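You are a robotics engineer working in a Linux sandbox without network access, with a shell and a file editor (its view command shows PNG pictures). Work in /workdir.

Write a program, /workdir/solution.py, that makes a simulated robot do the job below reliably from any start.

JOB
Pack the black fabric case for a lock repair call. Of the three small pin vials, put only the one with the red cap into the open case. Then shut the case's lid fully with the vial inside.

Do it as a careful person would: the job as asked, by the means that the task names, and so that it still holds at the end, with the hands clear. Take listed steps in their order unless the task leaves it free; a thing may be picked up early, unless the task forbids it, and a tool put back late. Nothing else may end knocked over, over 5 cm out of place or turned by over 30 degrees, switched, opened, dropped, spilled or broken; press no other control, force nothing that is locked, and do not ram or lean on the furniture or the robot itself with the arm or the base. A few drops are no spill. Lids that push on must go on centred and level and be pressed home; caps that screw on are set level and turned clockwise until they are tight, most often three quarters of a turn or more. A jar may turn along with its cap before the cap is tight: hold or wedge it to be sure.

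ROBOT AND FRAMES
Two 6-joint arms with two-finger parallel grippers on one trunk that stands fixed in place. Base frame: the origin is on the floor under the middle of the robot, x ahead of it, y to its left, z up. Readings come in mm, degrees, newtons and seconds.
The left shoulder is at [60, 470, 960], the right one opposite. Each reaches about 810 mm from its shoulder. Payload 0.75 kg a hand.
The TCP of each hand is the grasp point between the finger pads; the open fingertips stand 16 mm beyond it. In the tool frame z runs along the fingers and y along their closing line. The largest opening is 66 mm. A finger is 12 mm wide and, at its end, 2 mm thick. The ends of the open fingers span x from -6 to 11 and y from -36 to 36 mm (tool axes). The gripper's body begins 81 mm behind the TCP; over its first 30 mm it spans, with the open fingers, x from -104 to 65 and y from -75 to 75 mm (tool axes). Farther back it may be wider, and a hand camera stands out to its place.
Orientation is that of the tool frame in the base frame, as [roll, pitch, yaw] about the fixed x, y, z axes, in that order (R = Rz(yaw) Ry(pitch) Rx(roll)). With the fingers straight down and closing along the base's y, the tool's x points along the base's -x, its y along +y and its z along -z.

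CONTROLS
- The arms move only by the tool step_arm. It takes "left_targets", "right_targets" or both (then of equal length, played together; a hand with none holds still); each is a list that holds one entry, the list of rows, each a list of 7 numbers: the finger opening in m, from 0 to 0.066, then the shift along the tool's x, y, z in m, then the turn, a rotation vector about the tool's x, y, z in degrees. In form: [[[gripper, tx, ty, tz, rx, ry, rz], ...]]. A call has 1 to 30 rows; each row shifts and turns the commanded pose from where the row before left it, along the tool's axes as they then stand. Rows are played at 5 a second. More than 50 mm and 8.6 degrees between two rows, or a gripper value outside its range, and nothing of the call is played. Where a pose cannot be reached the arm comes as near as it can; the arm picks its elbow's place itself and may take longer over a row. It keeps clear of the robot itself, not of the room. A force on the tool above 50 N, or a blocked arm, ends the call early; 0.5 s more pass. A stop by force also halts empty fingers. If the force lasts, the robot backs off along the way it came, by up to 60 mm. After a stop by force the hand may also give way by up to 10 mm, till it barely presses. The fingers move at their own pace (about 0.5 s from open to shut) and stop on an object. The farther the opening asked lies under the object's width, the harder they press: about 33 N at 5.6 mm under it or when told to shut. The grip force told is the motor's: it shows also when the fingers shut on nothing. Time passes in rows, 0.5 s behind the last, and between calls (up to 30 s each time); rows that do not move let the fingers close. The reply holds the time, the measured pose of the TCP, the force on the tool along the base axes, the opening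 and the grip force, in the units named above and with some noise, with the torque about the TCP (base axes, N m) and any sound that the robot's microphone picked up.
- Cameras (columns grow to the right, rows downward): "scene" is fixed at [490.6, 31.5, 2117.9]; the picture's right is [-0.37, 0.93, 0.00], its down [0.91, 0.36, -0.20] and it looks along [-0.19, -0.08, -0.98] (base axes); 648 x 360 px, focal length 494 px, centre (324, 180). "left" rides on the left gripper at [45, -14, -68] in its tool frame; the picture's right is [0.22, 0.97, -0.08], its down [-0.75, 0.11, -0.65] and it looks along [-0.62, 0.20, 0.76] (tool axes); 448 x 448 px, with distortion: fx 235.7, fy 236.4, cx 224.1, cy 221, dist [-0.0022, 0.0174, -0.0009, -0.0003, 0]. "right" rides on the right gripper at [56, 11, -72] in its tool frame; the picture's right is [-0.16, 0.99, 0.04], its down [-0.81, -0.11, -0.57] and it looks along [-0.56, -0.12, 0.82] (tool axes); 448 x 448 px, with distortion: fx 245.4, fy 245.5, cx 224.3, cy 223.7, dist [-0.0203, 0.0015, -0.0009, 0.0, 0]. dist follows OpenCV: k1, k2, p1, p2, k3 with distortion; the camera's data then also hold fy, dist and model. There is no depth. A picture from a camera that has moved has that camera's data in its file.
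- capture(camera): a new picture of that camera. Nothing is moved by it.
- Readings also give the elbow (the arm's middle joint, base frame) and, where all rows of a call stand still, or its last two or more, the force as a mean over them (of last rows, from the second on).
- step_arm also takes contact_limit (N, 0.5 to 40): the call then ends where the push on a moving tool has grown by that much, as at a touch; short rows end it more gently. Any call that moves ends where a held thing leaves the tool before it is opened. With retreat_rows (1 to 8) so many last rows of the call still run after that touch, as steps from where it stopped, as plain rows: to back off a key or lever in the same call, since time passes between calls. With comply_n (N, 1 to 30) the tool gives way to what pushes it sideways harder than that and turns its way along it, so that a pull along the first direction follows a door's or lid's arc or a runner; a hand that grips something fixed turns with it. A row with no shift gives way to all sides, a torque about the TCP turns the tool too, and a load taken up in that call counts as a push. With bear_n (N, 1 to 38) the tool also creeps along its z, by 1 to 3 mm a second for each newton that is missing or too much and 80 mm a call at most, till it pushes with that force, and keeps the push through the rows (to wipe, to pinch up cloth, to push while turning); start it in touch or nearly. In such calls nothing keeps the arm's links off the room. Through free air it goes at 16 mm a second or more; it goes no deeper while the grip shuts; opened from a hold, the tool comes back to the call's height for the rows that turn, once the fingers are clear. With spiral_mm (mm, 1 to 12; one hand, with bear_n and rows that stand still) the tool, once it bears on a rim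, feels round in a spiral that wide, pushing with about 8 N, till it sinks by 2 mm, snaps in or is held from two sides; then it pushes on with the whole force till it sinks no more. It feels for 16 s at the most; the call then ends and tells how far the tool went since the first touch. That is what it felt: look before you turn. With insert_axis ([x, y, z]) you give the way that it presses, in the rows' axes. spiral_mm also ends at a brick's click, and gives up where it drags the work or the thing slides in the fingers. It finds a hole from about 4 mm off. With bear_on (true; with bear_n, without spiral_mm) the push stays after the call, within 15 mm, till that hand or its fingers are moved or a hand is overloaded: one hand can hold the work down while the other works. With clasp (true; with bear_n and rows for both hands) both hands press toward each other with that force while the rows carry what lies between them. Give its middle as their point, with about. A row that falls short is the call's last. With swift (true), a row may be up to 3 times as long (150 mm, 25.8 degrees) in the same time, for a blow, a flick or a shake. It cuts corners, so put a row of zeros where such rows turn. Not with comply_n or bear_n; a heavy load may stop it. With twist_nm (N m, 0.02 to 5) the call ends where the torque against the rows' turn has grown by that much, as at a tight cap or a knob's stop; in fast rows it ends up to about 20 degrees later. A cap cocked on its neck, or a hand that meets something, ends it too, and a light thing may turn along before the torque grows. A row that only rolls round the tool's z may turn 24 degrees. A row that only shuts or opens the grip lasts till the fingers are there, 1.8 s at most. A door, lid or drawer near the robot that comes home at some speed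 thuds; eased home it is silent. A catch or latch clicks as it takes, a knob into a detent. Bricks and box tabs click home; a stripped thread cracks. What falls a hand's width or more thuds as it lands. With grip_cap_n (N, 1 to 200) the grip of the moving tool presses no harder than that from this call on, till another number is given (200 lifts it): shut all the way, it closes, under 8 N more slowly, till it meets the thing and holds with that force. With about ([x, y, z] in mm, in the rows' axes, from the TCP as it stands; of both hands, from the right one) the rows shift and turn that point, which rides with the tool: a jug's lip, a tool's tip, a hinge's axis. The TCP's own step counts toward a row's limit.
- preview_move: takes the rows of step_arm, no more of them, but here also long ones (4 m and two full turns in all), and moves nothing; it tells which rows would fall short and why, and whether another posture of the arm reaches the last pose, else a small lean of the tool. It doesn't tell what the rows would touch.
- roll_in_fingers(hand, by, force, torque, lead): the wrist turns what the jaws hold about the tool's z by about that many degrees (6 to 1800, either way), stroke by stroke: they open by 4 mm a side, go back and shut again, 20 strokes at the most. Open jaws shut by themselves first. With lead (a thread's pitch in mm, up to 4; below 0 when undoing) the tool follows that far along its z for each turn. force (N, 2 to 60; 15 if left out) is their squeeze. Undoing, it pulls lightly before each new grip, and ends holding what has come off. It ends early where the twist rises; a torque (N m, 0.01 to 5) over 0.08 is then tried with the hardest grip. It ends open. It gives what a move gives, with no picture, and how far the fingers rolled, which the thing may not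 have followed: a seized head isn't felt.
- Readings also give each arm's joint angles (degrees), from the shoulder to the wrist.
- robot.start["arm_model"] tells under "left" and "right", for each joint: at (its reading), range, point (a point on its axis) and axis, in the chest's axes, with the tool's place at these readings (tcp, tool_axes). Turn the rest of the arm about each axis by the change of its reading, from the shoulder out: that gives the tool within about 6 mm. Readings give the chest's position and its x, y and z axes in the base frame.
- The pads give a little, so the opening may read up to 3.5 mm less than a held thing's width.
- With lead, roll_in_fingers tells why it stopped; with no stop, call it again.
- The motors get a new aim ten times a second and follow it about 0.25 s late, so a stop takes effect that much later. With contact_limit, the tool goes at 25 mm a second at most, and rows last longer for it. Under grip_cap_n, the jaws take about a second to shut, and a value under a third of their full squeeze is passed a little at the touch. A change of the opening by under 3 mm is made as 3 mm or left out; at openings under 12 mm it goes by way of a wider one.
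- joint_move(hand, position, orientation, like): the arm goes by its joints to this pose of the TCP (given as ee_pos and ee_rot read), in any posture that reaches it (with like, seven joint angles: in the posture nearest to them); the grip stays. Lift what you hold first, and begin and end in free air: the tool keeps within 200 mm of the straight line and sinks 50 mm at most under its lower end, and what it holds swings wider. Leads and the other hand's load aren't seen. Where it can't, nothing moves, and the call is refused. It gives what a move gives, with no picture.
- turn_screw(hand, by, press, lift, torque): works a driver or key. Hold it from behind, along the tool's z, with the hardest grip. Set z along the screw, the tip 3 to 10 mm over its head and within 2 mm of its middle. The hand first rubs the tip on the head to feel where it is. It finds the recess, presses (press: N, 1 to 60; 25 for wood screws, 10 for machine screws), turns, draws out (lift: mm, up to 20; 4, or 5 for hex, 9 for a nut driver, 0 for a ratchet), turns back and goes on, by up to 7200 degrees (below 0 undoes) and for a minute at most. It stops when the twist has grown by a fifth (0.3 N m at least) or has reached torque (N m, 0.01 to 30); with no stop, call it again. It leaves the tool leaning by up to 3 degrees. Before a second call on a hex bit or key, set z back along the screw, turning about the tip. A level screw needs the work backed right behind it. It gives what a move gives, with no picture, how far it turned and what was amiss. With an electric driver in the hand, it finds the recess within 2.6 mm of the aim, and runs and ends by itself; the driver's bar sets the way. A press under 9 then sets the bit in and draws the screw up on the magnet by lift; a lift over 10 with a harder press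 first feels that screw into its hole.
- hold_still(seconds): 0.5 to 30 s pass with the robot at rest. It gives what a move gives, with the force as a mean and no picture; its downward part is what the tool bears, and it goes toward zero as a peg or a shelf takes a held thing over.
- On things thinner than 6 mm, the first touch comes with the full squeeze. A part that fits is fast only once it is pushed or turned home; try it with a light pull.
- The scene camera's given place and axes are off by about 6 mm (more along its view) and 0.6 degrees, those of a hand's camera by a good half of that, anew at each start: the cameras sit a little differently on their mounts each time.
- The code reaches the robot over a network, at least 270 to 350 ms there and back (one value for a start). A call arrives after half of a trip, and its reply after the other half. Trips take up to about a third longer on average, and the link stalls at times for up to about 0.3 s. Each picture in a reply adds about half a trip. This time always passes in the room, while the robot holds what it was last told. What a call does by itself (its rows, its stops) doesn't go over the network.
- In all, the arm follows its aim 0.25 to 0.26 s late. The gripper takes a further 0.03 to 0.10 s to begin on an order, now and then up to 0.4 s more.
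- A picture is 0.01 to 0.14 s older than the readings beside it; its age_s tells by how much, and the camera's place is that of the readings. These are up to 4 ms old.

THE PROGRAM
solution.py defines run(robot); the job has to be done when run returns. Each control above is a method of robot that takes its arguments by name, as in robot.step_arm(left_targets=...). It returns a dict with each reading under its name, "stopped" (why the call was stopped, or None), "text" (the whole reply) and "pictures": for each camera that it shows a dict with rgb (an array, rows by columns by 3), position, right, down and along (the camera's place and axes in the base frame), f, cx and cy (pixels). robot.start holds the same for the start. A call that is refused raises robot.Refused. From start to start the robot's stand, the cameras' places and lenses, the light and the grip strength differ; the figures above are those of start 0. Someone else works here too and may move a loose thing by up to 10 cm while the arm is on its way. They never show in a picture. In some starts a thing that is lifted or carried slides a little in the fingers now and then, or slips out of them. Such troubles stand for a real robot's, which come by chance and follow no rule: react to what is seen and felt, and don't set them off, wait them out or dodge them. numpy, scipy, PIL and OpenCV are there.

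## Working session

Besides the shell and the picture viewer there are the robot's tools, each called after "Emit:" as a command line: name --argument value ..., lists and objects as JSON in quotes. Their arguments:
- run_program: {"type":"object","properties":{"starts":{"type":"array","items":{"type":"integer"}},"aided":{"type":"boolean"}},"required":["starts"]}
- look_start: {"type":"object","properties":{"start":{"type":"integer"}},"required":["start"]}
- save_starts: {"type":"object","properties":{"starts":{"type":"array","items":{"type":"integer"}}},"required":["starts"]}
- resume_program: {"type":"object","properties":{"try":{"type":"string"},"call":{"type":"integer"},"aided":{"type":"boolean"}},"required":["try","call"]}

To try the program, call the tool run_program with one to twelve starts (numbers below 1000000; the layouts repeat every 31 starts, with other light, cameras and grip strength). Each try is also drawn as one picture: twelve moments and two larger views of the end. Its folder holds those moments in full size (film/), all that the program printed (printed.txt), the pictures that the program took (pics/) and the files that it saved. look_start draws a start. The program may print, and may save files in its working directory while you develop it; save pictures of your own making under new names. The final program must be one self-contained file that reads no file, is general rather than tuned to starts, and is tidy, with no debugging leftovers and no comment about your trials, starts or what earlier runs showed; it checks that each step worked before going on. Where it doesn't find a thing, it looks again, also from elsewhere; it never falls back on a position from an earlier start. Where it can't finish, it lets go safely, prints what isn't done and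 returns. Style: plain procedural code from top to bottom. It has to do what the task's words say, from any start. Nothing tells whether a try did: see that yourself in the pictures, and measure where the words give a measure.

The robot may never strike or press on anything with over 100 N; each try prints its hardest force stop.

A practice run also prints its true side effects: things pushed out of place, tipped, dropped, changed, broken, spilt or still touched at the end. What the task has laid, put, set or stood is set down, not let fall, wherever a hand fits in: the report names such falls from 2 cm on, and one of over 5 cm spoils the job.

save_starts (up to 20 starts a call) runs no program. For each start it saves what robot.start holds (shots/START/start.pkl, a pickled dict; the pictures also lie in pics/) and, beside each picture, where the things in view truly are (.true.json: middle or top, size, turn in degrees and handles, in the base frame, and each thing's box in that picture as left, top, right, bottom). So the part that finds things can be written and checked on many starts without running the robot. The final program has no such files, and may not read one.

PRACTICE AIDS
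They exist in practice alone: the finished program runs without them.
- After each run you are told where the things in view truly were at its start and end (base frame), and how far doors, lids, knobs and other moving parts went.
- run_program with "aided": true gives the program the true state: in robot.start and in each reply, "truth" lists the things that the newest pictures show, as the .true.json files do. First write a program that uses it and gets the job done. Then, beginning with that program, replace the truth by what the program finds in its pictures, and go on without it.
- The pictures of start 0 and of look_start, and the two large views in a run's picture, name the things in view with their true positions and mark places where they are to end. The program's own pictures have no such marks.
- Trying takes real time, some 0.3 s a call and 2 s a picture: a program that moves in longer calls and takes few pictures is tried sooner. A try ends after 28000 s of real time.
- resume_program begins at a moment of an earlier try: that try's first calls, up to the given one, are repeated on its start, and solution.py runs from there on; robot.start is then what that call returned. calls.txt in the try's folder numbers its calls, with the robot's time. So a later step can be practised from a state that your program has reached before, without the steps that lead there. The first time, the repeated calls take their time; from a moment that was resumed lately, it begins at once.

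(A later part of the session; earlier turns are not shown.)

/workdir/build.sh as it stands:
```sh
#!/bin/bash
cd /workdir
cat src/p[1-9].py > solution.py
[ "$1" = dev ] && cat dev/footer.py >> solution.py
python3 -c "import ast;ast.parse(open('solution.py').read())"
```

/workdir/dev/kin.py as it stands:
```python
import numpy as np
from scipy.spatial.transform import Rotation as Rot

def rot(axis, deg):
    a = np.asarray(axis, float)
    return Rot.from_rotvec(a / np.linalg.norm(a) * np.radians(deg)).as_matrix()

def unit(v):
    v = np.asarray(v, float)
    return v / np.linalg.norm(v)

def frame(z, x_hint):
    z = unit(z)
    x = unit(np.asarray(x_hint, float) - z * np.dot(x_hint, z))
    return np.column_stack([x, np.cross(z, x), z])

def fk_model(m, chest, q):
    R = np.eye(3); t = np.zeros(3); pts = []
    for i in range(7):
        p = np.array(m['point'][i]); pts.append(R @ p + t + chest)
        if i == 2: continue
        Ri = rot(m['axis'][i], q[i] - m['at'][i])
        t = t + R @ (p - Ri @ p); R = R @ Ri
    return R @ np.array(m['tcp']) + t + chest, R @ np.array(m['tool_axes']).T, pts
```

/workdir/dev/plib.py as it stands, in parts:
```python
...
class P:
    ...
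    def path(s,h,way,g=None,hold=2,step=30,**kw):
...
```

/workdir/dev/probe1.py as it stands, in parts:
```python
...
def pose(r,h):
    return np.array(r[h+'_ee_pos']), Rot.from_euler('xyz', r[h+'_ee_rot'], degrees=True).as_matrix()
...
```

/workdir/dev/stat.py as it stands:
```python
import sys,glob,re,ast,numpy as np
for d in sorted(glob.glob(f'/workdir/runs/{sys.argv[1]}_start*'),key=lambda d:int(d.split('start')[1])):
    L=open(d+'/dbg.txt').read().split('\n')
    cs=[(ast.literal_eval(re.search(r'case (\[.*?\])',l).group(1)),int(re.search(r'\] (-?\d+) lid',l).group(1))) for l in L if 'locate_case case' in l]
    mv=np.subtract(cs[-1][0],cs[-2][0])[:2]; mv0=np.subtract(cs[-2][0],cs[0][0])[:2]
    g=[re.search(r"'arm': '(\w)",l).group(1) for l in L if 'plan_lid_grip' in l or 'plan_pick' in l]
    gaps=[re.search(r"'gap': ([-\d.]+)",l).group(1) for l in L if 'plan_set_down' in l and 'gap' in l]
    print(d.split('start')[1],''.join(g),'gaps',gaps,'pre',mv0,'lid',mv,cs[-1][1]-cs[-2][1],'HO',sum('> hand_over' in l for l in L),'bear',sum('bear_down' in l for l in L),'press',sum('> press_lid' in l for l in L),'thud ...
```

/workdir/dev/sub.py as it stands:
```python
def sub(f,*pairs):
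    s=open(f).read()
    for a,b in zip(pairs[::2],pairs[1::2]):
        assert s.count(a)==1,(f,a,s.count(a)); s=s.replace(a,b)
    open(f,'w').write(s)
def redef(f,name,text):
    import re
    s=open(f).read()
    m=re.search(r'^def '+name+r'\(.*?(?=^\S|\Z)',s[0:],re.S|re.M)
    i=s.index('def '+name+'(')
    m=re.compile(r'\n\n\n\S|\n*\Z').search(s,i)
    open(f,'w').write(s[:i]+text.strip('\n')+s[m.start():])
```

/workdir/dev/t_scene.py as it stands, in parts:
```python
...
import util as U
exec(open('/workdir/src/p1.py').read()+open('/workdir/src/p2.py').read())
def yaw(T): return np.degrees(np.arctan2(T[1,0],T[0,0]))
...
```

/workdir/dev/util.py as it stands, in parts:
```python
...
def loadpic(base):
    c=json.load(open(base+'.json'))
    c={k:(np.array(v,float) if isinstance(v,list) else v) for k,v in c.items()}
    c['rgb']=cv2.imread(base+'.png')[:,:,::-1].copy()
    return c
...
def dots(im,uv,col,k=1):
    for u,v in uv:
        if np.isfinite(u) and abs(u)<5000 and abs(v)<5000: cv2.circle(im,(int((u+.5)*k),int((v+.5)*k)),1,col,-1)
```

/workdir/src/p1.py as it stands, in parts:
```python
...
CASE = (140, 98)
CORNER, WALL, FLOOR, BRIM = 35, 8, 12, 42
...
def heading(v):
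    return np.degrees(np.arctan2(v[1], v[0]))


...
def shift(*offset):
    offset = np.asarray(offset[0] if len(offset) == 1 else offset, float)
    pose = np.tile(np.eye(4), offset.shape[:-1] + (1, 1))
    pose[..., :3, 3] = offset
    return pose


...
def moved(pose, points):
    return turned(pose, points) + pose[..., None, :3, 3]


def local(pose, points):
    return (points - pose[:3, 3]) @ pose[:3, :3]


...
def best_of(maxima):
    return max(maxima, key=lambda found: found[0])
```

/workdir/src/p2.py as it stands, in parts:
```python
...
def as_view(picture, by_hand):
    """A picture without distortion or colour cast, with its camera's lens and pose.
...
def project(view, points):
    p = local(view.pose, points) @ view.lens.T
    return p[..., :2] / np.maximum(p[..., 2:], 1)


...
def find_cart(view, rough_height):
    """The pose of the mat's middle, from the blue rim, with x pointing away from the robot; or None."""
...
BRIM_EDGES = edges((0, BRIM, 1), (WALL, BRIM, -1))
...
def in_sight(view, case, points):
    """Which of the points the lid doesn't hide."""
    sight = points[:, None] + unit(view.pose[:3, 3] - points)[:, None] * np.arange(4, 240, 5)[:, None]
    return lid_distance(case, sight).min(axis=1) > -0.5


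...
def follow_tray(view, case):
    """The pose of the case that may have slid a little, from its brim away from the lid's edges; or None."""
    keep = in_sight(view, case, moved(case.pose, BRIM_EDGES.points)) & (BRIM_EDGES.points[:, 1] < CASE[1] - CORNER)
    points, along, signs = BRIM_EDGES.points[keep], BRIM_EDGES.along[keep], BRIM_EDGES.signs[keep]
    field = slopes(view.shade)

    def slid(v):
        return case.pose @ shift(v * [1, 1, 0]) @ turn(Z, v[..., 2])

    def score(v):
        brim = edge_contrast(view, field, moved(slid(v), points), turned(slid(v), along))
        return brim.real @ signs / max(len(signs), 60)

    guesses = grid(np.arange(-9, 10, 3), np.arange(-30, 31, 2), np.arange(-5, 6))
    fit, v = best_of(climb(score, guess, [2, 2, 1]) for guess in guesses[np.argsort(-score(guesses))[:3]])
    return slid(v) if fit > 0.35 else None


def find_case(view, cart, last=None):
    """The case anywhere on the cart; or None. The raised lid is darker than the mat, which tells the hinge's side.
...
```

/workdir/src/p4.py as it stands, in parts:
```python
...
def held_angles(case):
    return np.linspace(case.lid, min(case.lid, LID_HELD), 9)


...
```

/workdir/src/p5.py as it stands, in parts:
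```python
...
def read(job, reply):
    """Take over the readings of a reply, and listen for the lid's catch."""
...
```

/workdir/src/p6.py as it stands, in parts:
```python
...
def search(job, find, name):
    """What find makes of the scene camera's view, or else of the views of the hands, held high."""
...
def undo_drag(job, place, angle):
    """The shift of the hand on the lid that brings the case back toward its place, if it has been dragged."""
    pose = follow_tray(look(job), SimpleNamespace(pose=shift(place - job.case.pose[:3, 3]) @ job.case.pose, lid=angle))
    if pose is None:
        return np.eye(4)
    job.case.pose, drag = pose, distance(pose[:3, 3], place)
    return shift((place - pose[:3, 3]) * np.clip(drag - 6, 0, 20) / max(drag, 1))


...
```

View /tmp/a.png

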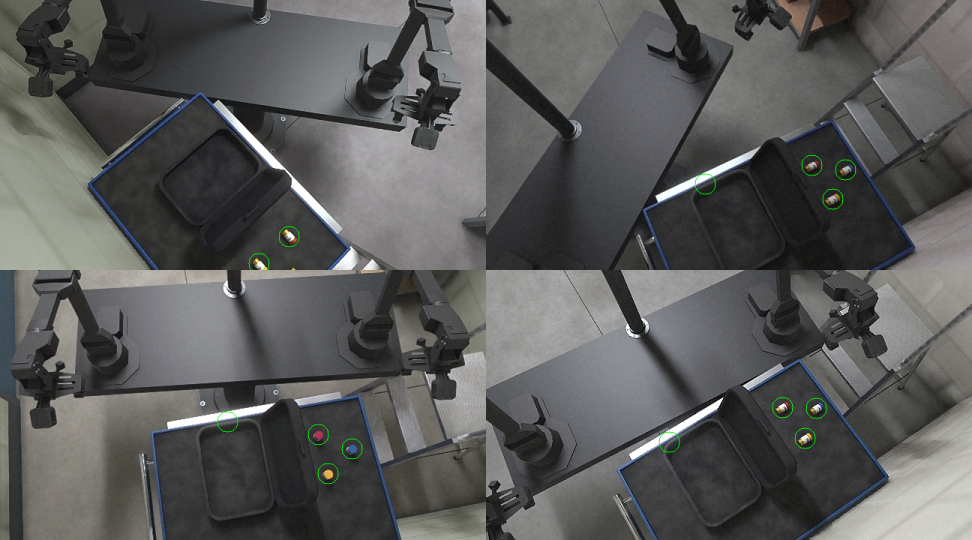

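Emit:
run_program --starts '[232,299,330,312,292,328,314,20001,20012,20023,20034,20045]'

```text
start 232: the program ran to its end; ended at 201 s after 93 calls; force stops 0; side effects: none; picture: runs/044_start232/film.png
truly, at the start (base frame, mm): pin vial middle [425.0, 221.0, 977.0], turned 6.0 degrees; programmer case top [506.0, -42.0, 968.0], turned 6.0 degrees; programmer case lid middle [488.0, 113.0, 1083.0], turned to 110.0 degrees (shut 0.0, open 110.0); pin vial middle [475.0, 317.0, 977.0], turned 6.0 degrees; pin vial middle [545.0, 235.0, 977.0], turned 6.0 degrees
truly, at the end (base frame, mm): programmer case lid middle [494.0, -40.0, 1024.0], turned to -0.0 degrees (shut 0.0, open 110.0); pin vial middle [475.0, 317.0, 977.0], turned 6.0 degrees; pin vial middle [545.0, 235.0, 977.0], turned 6.0 degrees
truly, parts that move: programmer case lid turns from 0 (shut) to 110 (open) degrees: 110 at the start, -0 to 110 on the way, -0 at the end; top tool cabinet drawer slides from 0 (shut) to 375 (open) mm: 0 at the start, 0 to 0 on the way, 0 at the end
The red-capped vial is in the case, and the lid has clicked shut.

start 299: the program ran to its end; ended at 144 s after 63 calls; force stops 0; side effects: none; picture: runs/044_start299/film.png
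truly, at the start (base frame, mm): pin vial middle [634.0, 207.0, 976.0], turned -38.0 degrees; programmer case top [493.0, -53.0, 978.0], turned -38.0 degrees; programmer case lid middle [589.0, 69.0, 1092.0], turned to 110.0 degrees (shut 0.0, open 110.0)
truly, at the end (base frame, mm): programmer case lid middle [488.0, -64.0, 1034.0], turned to -0.0 degrees (shut 0.0, open 110.0)
truly, parts that move: programmer case lid turns from 0 (shut) to 110 (open) degrees: 110 at the start, -0 to 110 on the way, -0 at the end; top tool cabinet drawer slides from 0 (shut) to 375 (open) mm: 0 at the start, 0 to 0 on the way, 0 at the end
The red-capped vial is in the case, and the lid has clicked shut.

start 330: the program ran to its end; ended at 148 s after 67 calls; force stops 0; side effects: none; picture: runs/044_start330/film.png
truly, at the start (base frame, mm): pin vial middle [634.0, 207.0, 976.0], turned -38.0 degrees; programmer case top [493.0, -53.0, 978.0], turned -38.0 degrees; programmer case lid middle [589.0, 69.0, 1092.0], turned to 110.0 degrees (shut 0.0, open 110.0)
truly, at the end (base frame, mm): programmer case lid middle [480.0, -84.0, 1034.0], turned to -0.0 degrees (shut 0.0, open 110.0)
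truly, parts that move: programmer case lid turns from 0 (shut) to 110 (open) degrees: 110 at the start, -0 to 110 on the way, -0 at the end; top tool cabinet drawer slides from 0 (shut) to 375 (open) mm: 0 at the start, 0 to 0 on the way, 0 at the end
The red-capped vial is in the case, and the lid has clicked shut.

start 312: the program ran to its end; ended at 206 s after 99 calls; force stops 0; side effects: none; picture: runs/044_start312/film.png
truly, at the start (base frame, mm): pin vial middle [546.0, 243.0, 966.0], turned -3.0 degrees; programmer case top [580.0, -51.0, 967.0], turned -3.0 degrees; programmer case lid middle [588.0, 92.0, 1089.0], turned to 101.6 degrees (shut 0.0, open 110.0); pin vial middle [611.0, 329.0, 966.0], turned -3.0 degrees
truly, at the end (base frame, mm): programmer case lid middle [575.0, -60.0, 1023.0], turned to -0.0 degrees (shut 0.0, open 110.0); pin vial middle [611.0, 329.0, 966.0], turned -3.0 degrees
truly, parts that move: programmer case lid turns from 0 (shut) to 110 (open) degrees: 101.6 at the start, -0 to 102.3 on the way, -0 at the end; top tool cabinet drawer slides from 0 (shut) to 375 (open) mm: 0 at the start, 0 to 0 on the way, 0 at the end
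The red-capped vial is in the case, and the lid has clicked shut.

start 292: the program ran to its end; ended at 217 s after 105 calls; force stops 0; side effects: none; picture: runs/044_start292/film.png
truly, at the start (base frame, mm): pin vial middle [474.0, 223.0, 968.0], turned 1.0 degrees; programmer case top [528.0, -66.0, 970.0], turned 1.0 degrees; programmer case lid middle [526.0, 90.0, 1084.0], turned to 110.0 degrees (shut 0.0, open 110.0); pin vial middle [533.0, 314.0, 968.0], turned 1.0 degrees; pin vial middle [594.0, 225.0, 968.0], turned 1.0 degrees
truly, at the end (base frame, mm): programmer case lid middle [516.0, -79.0, 1026.0], turned to -0.0 degrees (shut 0.0, open 110.0); pin vial middle [533.0, 314.0, 968.0], turned 1.0 degrees; pin vial middle [594.0, 225.0, 968.0], turned 1.0 degrees
truly, parts that move: programmer case lid turns from 0 (shut) to 110 (open) degrees: 110 at the start, -0 to 110 on the way, -0 at the end; top tool cabinet drawer slides from 0 (shut) to 375 (open) mm: 0 at the start, 0 to 0 on the way, 0 at the end
The red-capped vial is in the case, and the lid has clicked shut.

start 328: the program ran to its end; ended at 147 s after 70 calls; force stops 0; side effects: none; picture: runs/044_start328/film.png
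truly, at the start (base frame, mm): pin vial middle [567.0, -438.0, 969.0], turned -42.0 degrees; programmer case top [409.0, -689.0, 970.0], turned -42.0 degrees; programmer case lid middle [513.0, -573.0, 1084.0], turned to 110.0 degrees (shut 0.0, open 110.0); programmer case middle [409.0, -689.0, 979.0], turned -42.0 degrees; top tool cabinet drawer middle [455.0, -595.0, 871.0], slid to 0.0 (shut 0.0, open 375.0); pin vial middle [656.0, -518.0, 969.0], turned -42.0 degrees; pin vial middle [671.0, -411.0, 969.0], turned -42.0 degrees; second tool cabinet drawer middle [455.0, -595.0, 777.0], slid to 0.0 (shut 0.0, open 375.0)
truly, at the end (base frame, mm): programmer case lid middle [401.0, -689.0, 1026.0], turned to -0.0 degrees (shut 0.0, open 110.0); programmer case middle [401.0, -689.0, 979.0], turned -48.0 degrees; top tool cabinet drawer middle [455.0, -595.0, 871.0], slid to 0.0 (shut 0.0, open 375.0); pin vial middle [656.0, -518.0, 969.0], turned -42.0 degrees; pin vial middle [671.0, -411.0, 969.0], turned -42.0 degrees; second tool cabinet drawer middle [455.0, -595.0, 777.0], slid to 0.0 (shut 0.0, open 375.0)
truly, parts that move: programmer case lid turns from 0 (shut) to 110 (open) degrees: 110 at the start, -0 to 110 on the way, -0 at the end; top tool cabinet drawer slides from 0 (shut) to 375 (open) mm: 0 at the start, 0 to 0 on the way, 0 at the end; second tool cabinet drawer slides from 0 (shut) to 375 (open) mm: 0 at the start, 0 to 0 on the way, 0 at the end
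The red-capped vial is in the case, and the lid has clicked shut.

start 314: the program ran to its end; ended at 243 s after 112 calls; force stops 0; side effects: none; picture: runs/044_start314/film.png
truly, at the start (base frame, mm): pin vial middle [416.0, 179.0, 980.0], turned -6.0 degrees; programmer case top [435.0, -114.0, 981.0], turned -6.0 degrees; programmer case lid middle [451.0, 31.0, 1101.0], turned to 104.1 degrees (shut 0.0, open 110.0); pin vial middle [485.0, 263.0, 980.0], turned -6.0 degrees; programmer case middle [435.0, -114.0, 990.0], turned -6.0 degrees; pin vial middle [536.0, 167.0, 980.0], turned -6.0 degrees
truly, at the end (base frame, mm): programmer case lid middle [435.0, -117.0, 1037.0], turned to -0.0 degrees (shut 0.0, open 110.0); pin vial middle [485.0, 263.0, 980.0], turned -6.0 degrees; programmer case middle [435.0, -117.0, 990.0], turned -7.0 degrees; pin vial middle [536.0, 167.0, 980.0], turned -6.0 degrees
truly, parts that move: programmer case lid turns from 0 (shut) to 110 (open) degrees: 104.1 at the start, -0 to 106.2 on the way, -0 at the end; top tool cabinet drawer slides from 0 (shut) to 375 (open) mm: 0 at the start, 0 to 0 on the way, 0 at the end
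Setback: the vial slipped out of the fingers.
The red-capped vial is in the case, and the lid has clicked shut.

start 20001: the program ran to its end; ended at 198 s after 91 calls; force stops 0; side effects: none; picture: runs/044_start20001/film.png
truly, at the start (base frame, mm): pin vial middle [467.0, 158.0, 962.0], turned -2.0 degrees; programmer case top [506.0, -135.0, 964.0], turned -2.0 degrees; programmer case lid middle [512.0, 20.0, 1078.0], turned to 110.0 degrees (shut 0.0, open 110.0); pin vial middle [530.0, 246.0, 962.0], turned -2.0 degrees; programmer case middle [506.0, -135.0, 973.0], turned -2.0 degrees
truly, at the end (base frame, mm): programmer case lid middle [504.0, -129.0, 1020.0], turned to -0.0 degrees (shut 0.0, open 110.0); pin vial middle [530.0, 246.0, 962.0], turned -2.0 degrees; programmer case middle [504.0, -128.0, 973.0], turned 1.0 degrees
truly, parts that move: programmer case lid turns from 0 (shut) to 110 (open) degrees: 110 at the start, -0 to 110 on the way, -0 at the end; top tool cabinet drawer slides from 0 (shut) to 375 (open) mm: 0 at the start, 0 to 0 on the way, 0 at the end
The red-capped vial is in the case, and the lid has clicked shut.

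start 20012: the program ran to its end; ended at 202 s after 94 calls; force stops 0; side effects: none; picture: runs/044_start20012/film.png
truly, at the start (base frame, mm): pin vial middle [378.0, 198.0, 974.0], turned 5.0 degrees; programmer case top [454.0, -87.0, 976.0], turned 5.0 degrees; programmer case lid middle [440.0, 68.0, 1090.0], turned to 110.0 degrees (shut 0.0, open 110.0); pin vial middle [430.0, 293.0, 974.0], turned 5.0 degrees; pin vial middle [497.0, 209.0, 974.0], turned 5.0 degrees
truly, at the end (base frame, mm): programmer case lid middle [448.0, -88.0, 1032.0], turned to -0.0 degrees (shut 0.0, open 110.0); pin vial middle [430.0, 293.0, 974.0], turned 5.0 degrees; pin vial middle [497.0, 209.0, 974.0], turned 5.0 degrees; programmer case middle [448.0, -88.0, 985.0], turned -1.0 degrees
truly, parts that move: programmer case lid turns from 0 (shut) to 110 (open) degrees: 110 at the start, -0 to 110 on the way, -0 at the end; top tool cabinet drawer slides from 0 (shut) to 375 (open) mm: 0 at the start, 0 to 0 on the way, 0 at the end
The red-capped vial is in the case, and the lid has clicked shut.

start 20023: the program ran to its end; ended at 197 s after 92 calls; force stops 0; side effects: none; picture: runs/044_start20023/film.png
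truly, at the start (base frame, mm): pin vial middle [384.0, 260.0, 973.0], turned 1.0 degrees; programmer case top [441.0, -30.0, 975.0], turned 1.0 degrees; programmer case lid middle [437.0, 126.0, 1089.0], turned to 110.0 degrees (shut 0.0, open 110.0); pin vial middle [442.0, 351.0, 973.0], turned 1.0 degrees; pin vial middle [504.0, 263.0, 973.0], turned 1.0 degrees
truly, at the end (base frame, mm): programmer case lid middle [436.0, -39.0, 1031.0], turned to -0.0 degrees (shut 0.0, open 110.0); pin vial middle [442.0, 351.0, 973.0], turned 1.0 degrees; pin vial middle [504.0, 263.0, 973.0], turned 1.0 degrees
truly, parts that move: programmer case lid turns from 0 (shut) to 110 (open) degrees: 110 at the start, -0 to 110 on the way, -0 at the end; top tool cabinet drawer slides from 0 (shut) to 375 (open) mm: 0 at the start, 0 to 0 on the way, 0 at the end
The red-capped vial is in the case, and the lid has clicked shut.

start 20034: the program ran to its end; ended at 206 s after 92 calls; force stops 0; side effects: none; picture: runs/044_start20034/film.png
truly, at the start (base frame, mm): pin vial middle [402.0, 228.0, 972.0], turned 6.0 degrees; programmer case top [484.0, -54.0, 973.0], turned 6.0 degrees; programmer case lid middle [466.0, 101.0, 1087.0], turned to 110.0 degrees (shut 0.0, open 110.0); pin vial middle [452.0, 325.0, 972.0], turned 6.0 degrees; pin vial middle [521.0, 242.0, 972.0], turned 6.0 degrees
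truly, at the end (base frame, mm): programmer case lid middle [474.0, -54.0, 1029.0], turned to -0.0 degrees (shut 0.0, open 110.0); pin vial middle [452.0, 325.0, 972.0], turned 6.0 degrees; pin vial middle [521.0, 242.0, 972.0], turned 6.0 degrees
truly, parts that move: programmer case lid turns from 0 (shut) to 110 (open) degrees: 110 at the start, -0 to 110 on the way, -0 at the end; top tool cabinet drawer slides from 0 (shut) to 375 (open) mm: 0 at the start, 0 to 0 on the way, 0 at the end
The red-capped vial is in the case, and the lid has clicked shut.

start 20045: the program ran to its end; ended at 194 s after 91 calls; force stops 0; side effects: none; picture: runs/044_start20045/film.png
truly, at the start (base frame, mm): pin vial middle [364.0, 293.0, 972.0], turned 5.0 degrees; programmer case top [437.0, 7.0, 974.0], turned 5.0 degrees; programmer case lid middle [425.0, 156.0, 1092.0], turned to 105.9 degrees (shut 0.0, open 110.0); pin vial middle [417.0, 388.0, 972.0], turned 5.0 degrees; pin vial middle [484.0, 303.0, 972.0], turned 5.0 degrees
truly, at the end (base frame, mm): programmer case lid middle [436.0, 9.0, 1030.0], turned to -0.0 degrees (shut 0.0, open 110.0); pin vial middle [417.0, 388.0, 972.0], turned 5.0 degrees; pin vial middle [484.0, 303.0, 972.0], turned 5.0 degrees
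truly, parts that move: programmer case lid turns from 0 (shut) to 110 (open) degrees: 105.9 at the start, -0 to 109.6 on the way, -0 at the end; top tool cabinet drawer slides from 0 (shut) to 375 (open) mm: 0 at the start, 0 to 0 on the way, 0 at the end
The red-capped vial is in the case, and the lid has clicked shut.
```

```bash
cd /workdir && python3 dev/stat.py 044 | cut -c1-120; sed -n '/> shut_lid/,$p' runs/044_start330/dbg.txt | cut -c1-170; echo; grep -B4 -A1 SETBACK runs/044_start314/dbg.txt | cut -c1-170
```

```text
232 ll gaps ['37.8'] pre [-5  0] lid [-6  2] 0 HO 1 bear 2 press 0 thud 0 []
292 ll gaps ['4.7', '39.5'] pre [-2 -5] lid [-8 -7] 0 HO 1 bear 3 press 0 thud 0 []
299 ll gaps ['26.8'] pre [ 0 -1] lid [ -9 -12] -6 HO 0 bear 2 press 0 thud 0 []
312 ll gaps ['7.8', '18.7'] pre [-7 -2] lid [ 1 -7] -8 HO 1 bear 3 press 0 thud 0 []
314 lll gaps ['2.2', '49.7'] pre [0 1] lid [-1 -3] -1 HO 1 bear 3 press 0 thud 0 [' the vial slipped out of the fingers'
328 rr gaps ['50.0'] pre [0 0] lid [-9  1] -7 HO 0 bear 2 press 0 thud 0 []
330 ll gaps ['26.4'] pre [-1 -2] lid [-12 -26] -4 HO 0 bear 2 press 0 thud 0 []
20001 ll gaps ['43.6'] pre [-4 -5] lid [ 0 13] 4 HO 1 bear 2 press 0 thud 0 []
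20012 ll gaps ['6.2', '44.6'] pre [-6 -2] lid [0 1] -6 HO 1 bear 3 press 0 thud 0 []
20023 ll gaps ['19.0', '40.0'] pre [-1 -4] lid [-2 -4] -2 HO 1 bear 2 press 0 thud 0 []
20034 ll gaps ['8.2', '38.3'] pre [-5 -1] lid [-5  1] -1 HO 1 bear 2 press 0 thud 0 []
20045 ll gaps ['22.8', '40.3'] pre [-1 -1] lid [-3  3] 0 HO 1 bear 2 press 0 thud 0 []
 41  89.9 > shut_lid
 42  89.9     locate_case case [499, -52, 975] -38 lid 110 fit 1.08 []
 42  89.9   > swing_lid
 42  89.9       plan_lid_grip {'arm': 'left', 'grip': [-122, -30, 18], 'start': [452, 205, 1172], 'worth': 28.8, 'gap': 40.3}
 43  94.3       move l [305.5, 469.0, 1152.6] lag [6, -1, -5] w 66.0 F[13, -1, 10] 
 45 102.8       move l [450.1, 204.6, 1175.0] lag [-2, -1, 3] w 66.0 F[2, 2, 8] 
 46 102.8       check_case_unmoved case [499, -52, 975] -38 lid 110 fit 1.08 []
 47 102.8       sight_lid [0.8, 18.2, 1.4] [-11.8, -2.6, 1.5] cam [1.0, 0.5, -2.7] []
 48 107.4         move l [469.4, 182.3, 1136.6] lag [-2, -2, 0] w 66.0 F[-3, 0, 4] 
 48 107.4       settle err [-0.2, -1.4, -2.6]
 49 107.4       sight_lid [-1.5, -3.2, 3.7] [-0.3, -0.7, 1.2] cam [1.0, 0.5, -2.7] []
 50 110.5         move l [477.5, 181.6, 1134.2] lag [-2, -1, -4] w 66.0 F[-15, 5, -7] 
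 51 111.9         move l [479.0, 181.7, 1138.3] lag [0, -1, -5] w 66.0 F[-14, 6, -7] 
 51 111.9       settle err [1.5, 0.8, -0.7]
 52 114.1         move l [500.5, 150.8, 1117.0] lag [-1, 1, -5] w 66.0 F[-14, 10, -5] 
 52 114.1       settle err [-0.2, 1.8, -0.3]
 53 115.8       move l [500.5, 150.1, 1116.5] lag [-1, 1, -6] w 35.0 F[-8, 5, -1] 
 54 118.6       move l [486.1, 124.2, 1120.9] lag [6, 2, -14] w 34.7 F[-3, 4, -7] 
 55 118.6       undo_drag at 94 drift [-2.2, -7.4] corr [0.5, 1.7] []
 56 121.9       move l [460.0, 98.2, 1128.0] lag [2, 3, -10] w 34.7 F[-10, 15, -10] 
 57 121.9       undo_drag at 78 drift [-15.1, -14.5] corr [10.8, 10.4] []
 58 124.9       move l [447.8, 79.7, 1121.2] lag [1, 2, -8] w 34.7 F[-9, 16, -9] 
 59 124.9       undo_drag at 61 drift [-11.6, -11.5] corr [7.3, 7.2] []
 60 127.9       move l [436.0, 60.2, 1107.4] lag [2, 1, -5] w 34.7 F[-4, 8, -1] 
 61 127.9       undo_drag at 45 drift [8.2, 24.4] corr [-6.3, -18.7] []
 62 130.5       move l [430.9, 44.4, 1106.2] lag [3, 4, -6] w 34.7 F[-7, 18, -5] 
 63 132.1       move l [428.8, 41.9, 1105.7] lag [1, 1, -6] w 65.6 F[-8, 17, -5] 
 64 139.0       move l [353.2, 52.4, 1053.2] lag [3, -5, -20] w 65.6 F[7, -17, -1] heard: click
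 64 139.0     > park left
 66 147.4         move l [302.6, 467.2, 1147.9] lag [3, -2, -9] w 65.6 F[2, -1, -8] 
 67 147.4     locate_case case [487, -78, 975] -42 lid 45 fit 1.09 []

 23  43.3       bear_down l 3N [419.4, 177.3, 986.0] tilt 1 low 959 w 65.8 F[14, -10, 11] 
 24  43.3       sight_vial [415, 178, 979] in tool [4.8, 0.2, 6.8] axis [-0.0, 1.0, -0.06] size 22.6 39.7 misfit 5.7 [] cam [-0.3, 2.8, 1.9] 
 25  45.5         move l [419.2, 175.7, 985.7] lag [3, -3, 0] w 39.8 F[8, -8, 7] 
 25  45.5       close_on_vial left w 39.8 scale 1.00 lean 0
 26  48.4       SETBACK the vial slipped out of the fingers
 26  48.4 > draw_back left
```

```bash
cd /workdir && cat > dev/t_f330.py <<'E'
import sys,glob; sys.path.insert(0,'/workdir/dev')
import util as U
exec(''.join(open(f'/workdir/src/p{i}.py').read() for i in (1,2,3,4,5,6)))
ps=sorted(glob.glob('/workdir/runs/044_start330/pics/*_scene.png'))
V=[as_view(U.loadpic(p[:-4]),False) for p in ps]
cart=find_cart(V[1],960); case=find_case(V[-7],cart); T=[]
for v,a in zip(V[-5:-1],held_angles(case)[2::2]):
    c=SimpleNamespace(pose=case.pose,lid=a); p=follow_tray(v,c)
    keep=in_sight(v,c,moved(c.pose,BRIM_EDGES.points))&(BRIM_EDGES.points[:,1]<CASE[1]-CORNER)
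    print(a,local(case.pose,p[:3,3]).round(),round(heading(p[:3,0])-heading(case.pose[:3,0]),1),keep.sum())
    im=cv2.resize(np.clip(v.rgb*3,0,255).astype(np.uint8),None,fx=2,fy=2)
    U.dots(im,project(v,moved(p,BRIM_EDGES.points[keep][::3])),(0,255,0),2)
    u,w=(2*project(v,case.pose[:3,3]+40*Z)).astype(int); T.append(im[w-150:w+150,u-150:u+150])
cv2.imwrite('/tmp/a.png',np.hstack(T)[:,:,::-1])
E
python3 dev/t_f330.py; grep -h undo_drag runs/0{31,32,33,36,44}_*/dbg.txt | python3 -c "
import sys,re,ast,numpy as np
D=np.array([ast.literal_eval(re.search(r'drift (\[.*?\])',l).group(1)) for l in sys.stdin]).reshape(-1,4,2)
n=np.linalg.norm(D,axis=2); print(len(D),np.percentile(n,[50,90,100],axis=0).round(1))
j=np.linalg.norm(np.diff(D,axis=1,prepend=0),axis=2); print(np.sort(j.ravel())[-10:].round())
for i in np.argsort(-j.max(axis=1))[:6]: print(D[i].round().tolist())"
```

```text
93.79780952553082 [ 3. -7.  0.] -1.5 139
77.53187301702054 [ -3. -21.   0.] -3.7 120
61.26593650851027 [ -2. -16.   0.] -3.6 93
45.0 [-9. 24.  0.] -4.1 72
43 [[ 3.   3.6  4.9  5.4]
 [ 7.4 13.  11.  12.5]
 [14.3 21.6 18.1 25.7]]
[ 9. 10. 12. 12. 13. 13. 14. 15. 18. 41.]
[[-2.0, -7.0], [-15.0, -14.0], [-12.0, -12.0], [8.0, 24.0]]
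[[-0.0, -5.0], [-15.0, -16.0], [-12.0, -13.0], [-8.0, -13.0]]
[[-4.0, -14.0], [-2.0, -13.0], [-1.0, -11.0], [1.0, -10.0]]
[[-11.0, -8.0], [-9.0, -10.0], [-5.0, -9.0], [-1.0, -7.0]]
[[-2.0, 5.0], [-1.0, 3.0], [-0.0, -10.0], [-0.0, -10.0]]
[[-6.0, -10.0], [-16.0, -15.0], [-10.0, -12.0], [-6.0, -12.0]]
```

View /tmp/a.png

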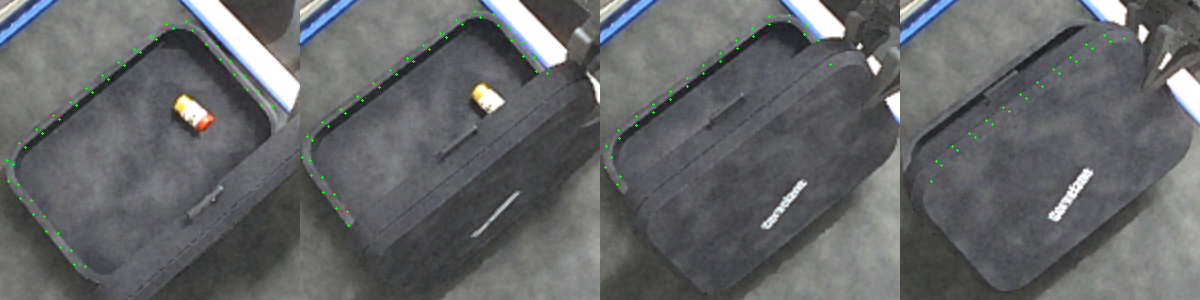

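```bash
cd /workdir && python3 - <<'E'
import sys; sys.path.insert(0,'dev')
from sub import sub
sub('src/p2.py','''    """The pose of the case that may have slid a little, from its brim away from the lid's edges; or None."""
''','''    """The pose of the case that may have slid a little, from the front of its brim; or None.

    The search goes only a short way toward the hinge, where the lid's edges look like the brim.
    """
''','''np.arange(-30, 31, 2), np.arange(-5, 6))''','''np.arange(-32, 15, 2), np.arange(-5, 6))''')
sub('src/p6.py','''SimpleNamespace(pose=shift(place - job.case.pose[:3, 3]) @ job.case.pose, lid=angle))''','''SimpleNamespace(pose=job.case.pose, lid=angle))''')
E
cat > dev/t_seq.py <<'E'
import sys,glob; sys.path.insert(0,'/workdir/dev')
import util as U
from multiprocessing import Pool
exec(''.join(open(f'/workdir/src/p{i}.py').read() for i in (1,2,3,4,5,6)))
def one(d):
    al=sorted(glob.glob(d+'/pics/*.png')); k=max(i for i,p in enumerate(al) if 'scene' not in p)
    after=al[k+1:]; before=[p for p in al[:k] if 'scene' in p]
    if len(after)<5: return
    L=lambda p:as_view(U.loadpic(p[:-4]),False)
    cart=find_cart(L(before[1]),960); case=find_case(L(before[-2]),cart); pose=case.pose; out=[]
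    for p,a in zip(after,held_angles(case)[2::2]):
        q=follow_tray(L(p),SimpleNamespace(pose=pose,lid=a))
        if q is not None: pose=q
        out.append([np.nan]*2 if q is None else local(case.pose,q[:3,3])[:2])
    e=find_case(L(after[-1]),cart,SimpleNamespace(pose=pose,lid=45))
    return d.split('/')[-1],np.array(out+[local(case.pose,e.pose[:3,3])[:2]])
if __name__=='__main__':
    ds=[d for d in sorted(glob.glob('/workdir/runs/0*_start*')) if int(d.split('/')[-1][:3]) in (31,32,33,34,35,36,44)]
    with Pool(2) as P: R=[r for r in P.map(one,ds) if r]
    D=np.array([r[1] for r in R]); print(len(R),'lost',np.isnan(D[...,0]).sum(axis=0))
    J=np.nan_to_num(np.diff(D[:,:4,1],axis=1,prepend=0)); print('steps in y',np.sort(J.ravel())[[0,1,2,-3,-2,-1]].round())
    for i in list(np.argsort(-abs(J).max(axis=1))[:5])+list(np.argsort(-J.max(axis=1))[:3])+[i for i,r in enumerate(R) if '330' in r[0]]: print(R[i][0],D[i].round().tolist())
E
OMP_NUM_THREADS=1 python3 dev/t_seq.py
```

```text
66 lost [2 2 2 5 0]
steps in y [-18. -14. -14.   6.   6.   6.]
031_start113 [[3.0, -4.0], [-2.0, -22.0], [-2.0, -18.0], [2.0, -15.0], [-2.0, -13.0]]
044_start312 [[-3.0, -14.0], [-1.0, -13.0], [0.0, -11.0], [1.0, -10.0], [1.0, -7.0]]
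035_start2002 [[1.0, -1.0], [-0.0, -1.0], [1.0, -3.0], [3.0, -17.0], [-0.0, -3.0]]
044_start330 [[3.0, -7.0], [-3.0, -21.0], [-2.0, -16.0], [2.0, -15.0], [6.0, -27.0]]
034_start144 [[5.0, -8.0], [-1.0, -21.0], [1.0, -15.0], [3.0, -14.0], [4.0, -13.0]]
034_start144 [[5.0, -8.0], [-1.0, -21.0], [1.0, -15.0], [3.0, -14.0], [4.0, -13.0]]
033_start127 [[3.0, 6.0], [3.0, 6.0], [4.0, 6.0], [5.0, 6.0], [3.0, 5.0]]
044_start299 [[1.0, -12.0], [-3.0, -21.0], [-1.0, -16.0], [3.0, -14.0], [1.0, -14.0]]
044_start330 [[3.0, -7.0], [-3.0, -21.0], [-2.0, -16.0], [2.0, -15.0], [6.0, -27.0]]
```

```bash
cd /workdir && python3 - <<'E'
s=open('dev/t_seq.py').read()
s=s.replace("def one(d):","_b=best_of; F=[]\ndef best_of(m):\n    r=_b(m); F.append(r[0]); return r\ndef one(d):")
s=s.replace("out.append([np.nan]*2 if q is None else local(case.pose,q[:3,3])[:2])","out.append([F[-1],np.nan if q is None else local(case.pose,q[:3,3])[1]])")
s=s[:s.index("    D=np.array")]+'''    D=np.array([r[1] for r in R])
    for k in range(4): print(k,np.sort(D[:,k,0])[:9].round(2),np.median(D[:,k,0]).round(2))
    for i in np.argsort(D[:,3,0])[:10]: print(R[i][0],D[i,:4,0].round(2),D[i,:,1].round())
'''
open('dev/t_seq2.py','w').write(s)
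E
OMP_NUM_THREADS=1 python3 dev/t_seq2.py
```

```text
0 [0.31 0.35 0.41 0.44 0.44 0.46 0.48 0.48 0.5 ] 0.7
1 [0.31 0.34 0.41 0.43 0.44 0.45 0.45 0.45 0.45] 0.64
2 [0.29 0.33 0.36 0.37 0.38 0.41 0.41 0.42 0.42] 0.61
3 [0.27 0.28 0.28 0.3  0.32 0.37 0.37 0.38 0.38] 0.53
034_start136 [0.44 0.45 0.37 0.27] [-0. -2. -1. nan -1.]
032_start119 [0.55 0.46 0.36 0.28] [  5.  -9. -10.  nan   3.]
032_start121 [0.35 0.34 0.33 0.28] [nan nan nan nan  1.]
034_start145 [0.31 0.31 0.29 0.3 ] [nan nan nan nan  0.]
031_start111 [0.64 0.56 0.43 0.32] [ -2.  -4. -10.  nan  -8.]
044_start328 [0.73 0.63 0.47 0.37] [-1.  1. -2. -4. -6.]
031_start101 [0.41 0.43 0.41 0.37] [3. 4. 5. 5. 7.]
035_start2002 [0.7  0.64 0.51 0.38] [ -1.  -1.  -3. -17.  -3.]
034_start142 [0.65 0.55 0.46 0.38] [-2. -4. -4. -3. -5.]
032_start122 [0.59 0.49 0.38 0.38] [ -2.  -3.  -5. -13.  -7.]
```

```bash
cd /workdir && ./build.sh && awk 'length>120' solution.py | wc -l && grep -n "open(\|import \|truth\|pickle\|sleep" solution.py && sed -n '/^def undo_drag/,/^def swing_lid/p' solution.py
```

```text
0
5:from types import SimpleNamespace
7:import cv2
8:import numpy as np
9:from scipy import fft, ndimage
10:from scipy.optimize import least_squares, minimize
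11:from scipy.spatial.transform import Rotation
def undo_drag(job, place, angle):
    """The shift of the hand on the lid that brings the case back toward its place, if it has been dragged."""
    pose = follow_tray(look(job), SimpleNamespace(pose=job.case.pose, lid=angle))
    if pose is None:
        return np.eye(4)
    job.case.pose, drag = pose, distance(pose[:3, 3], place)
    return shift((place - pose[:3, 3]) * np.clip(drag - 6, 0, 20) / max(drag, 1))


def swing_lid(job):
```

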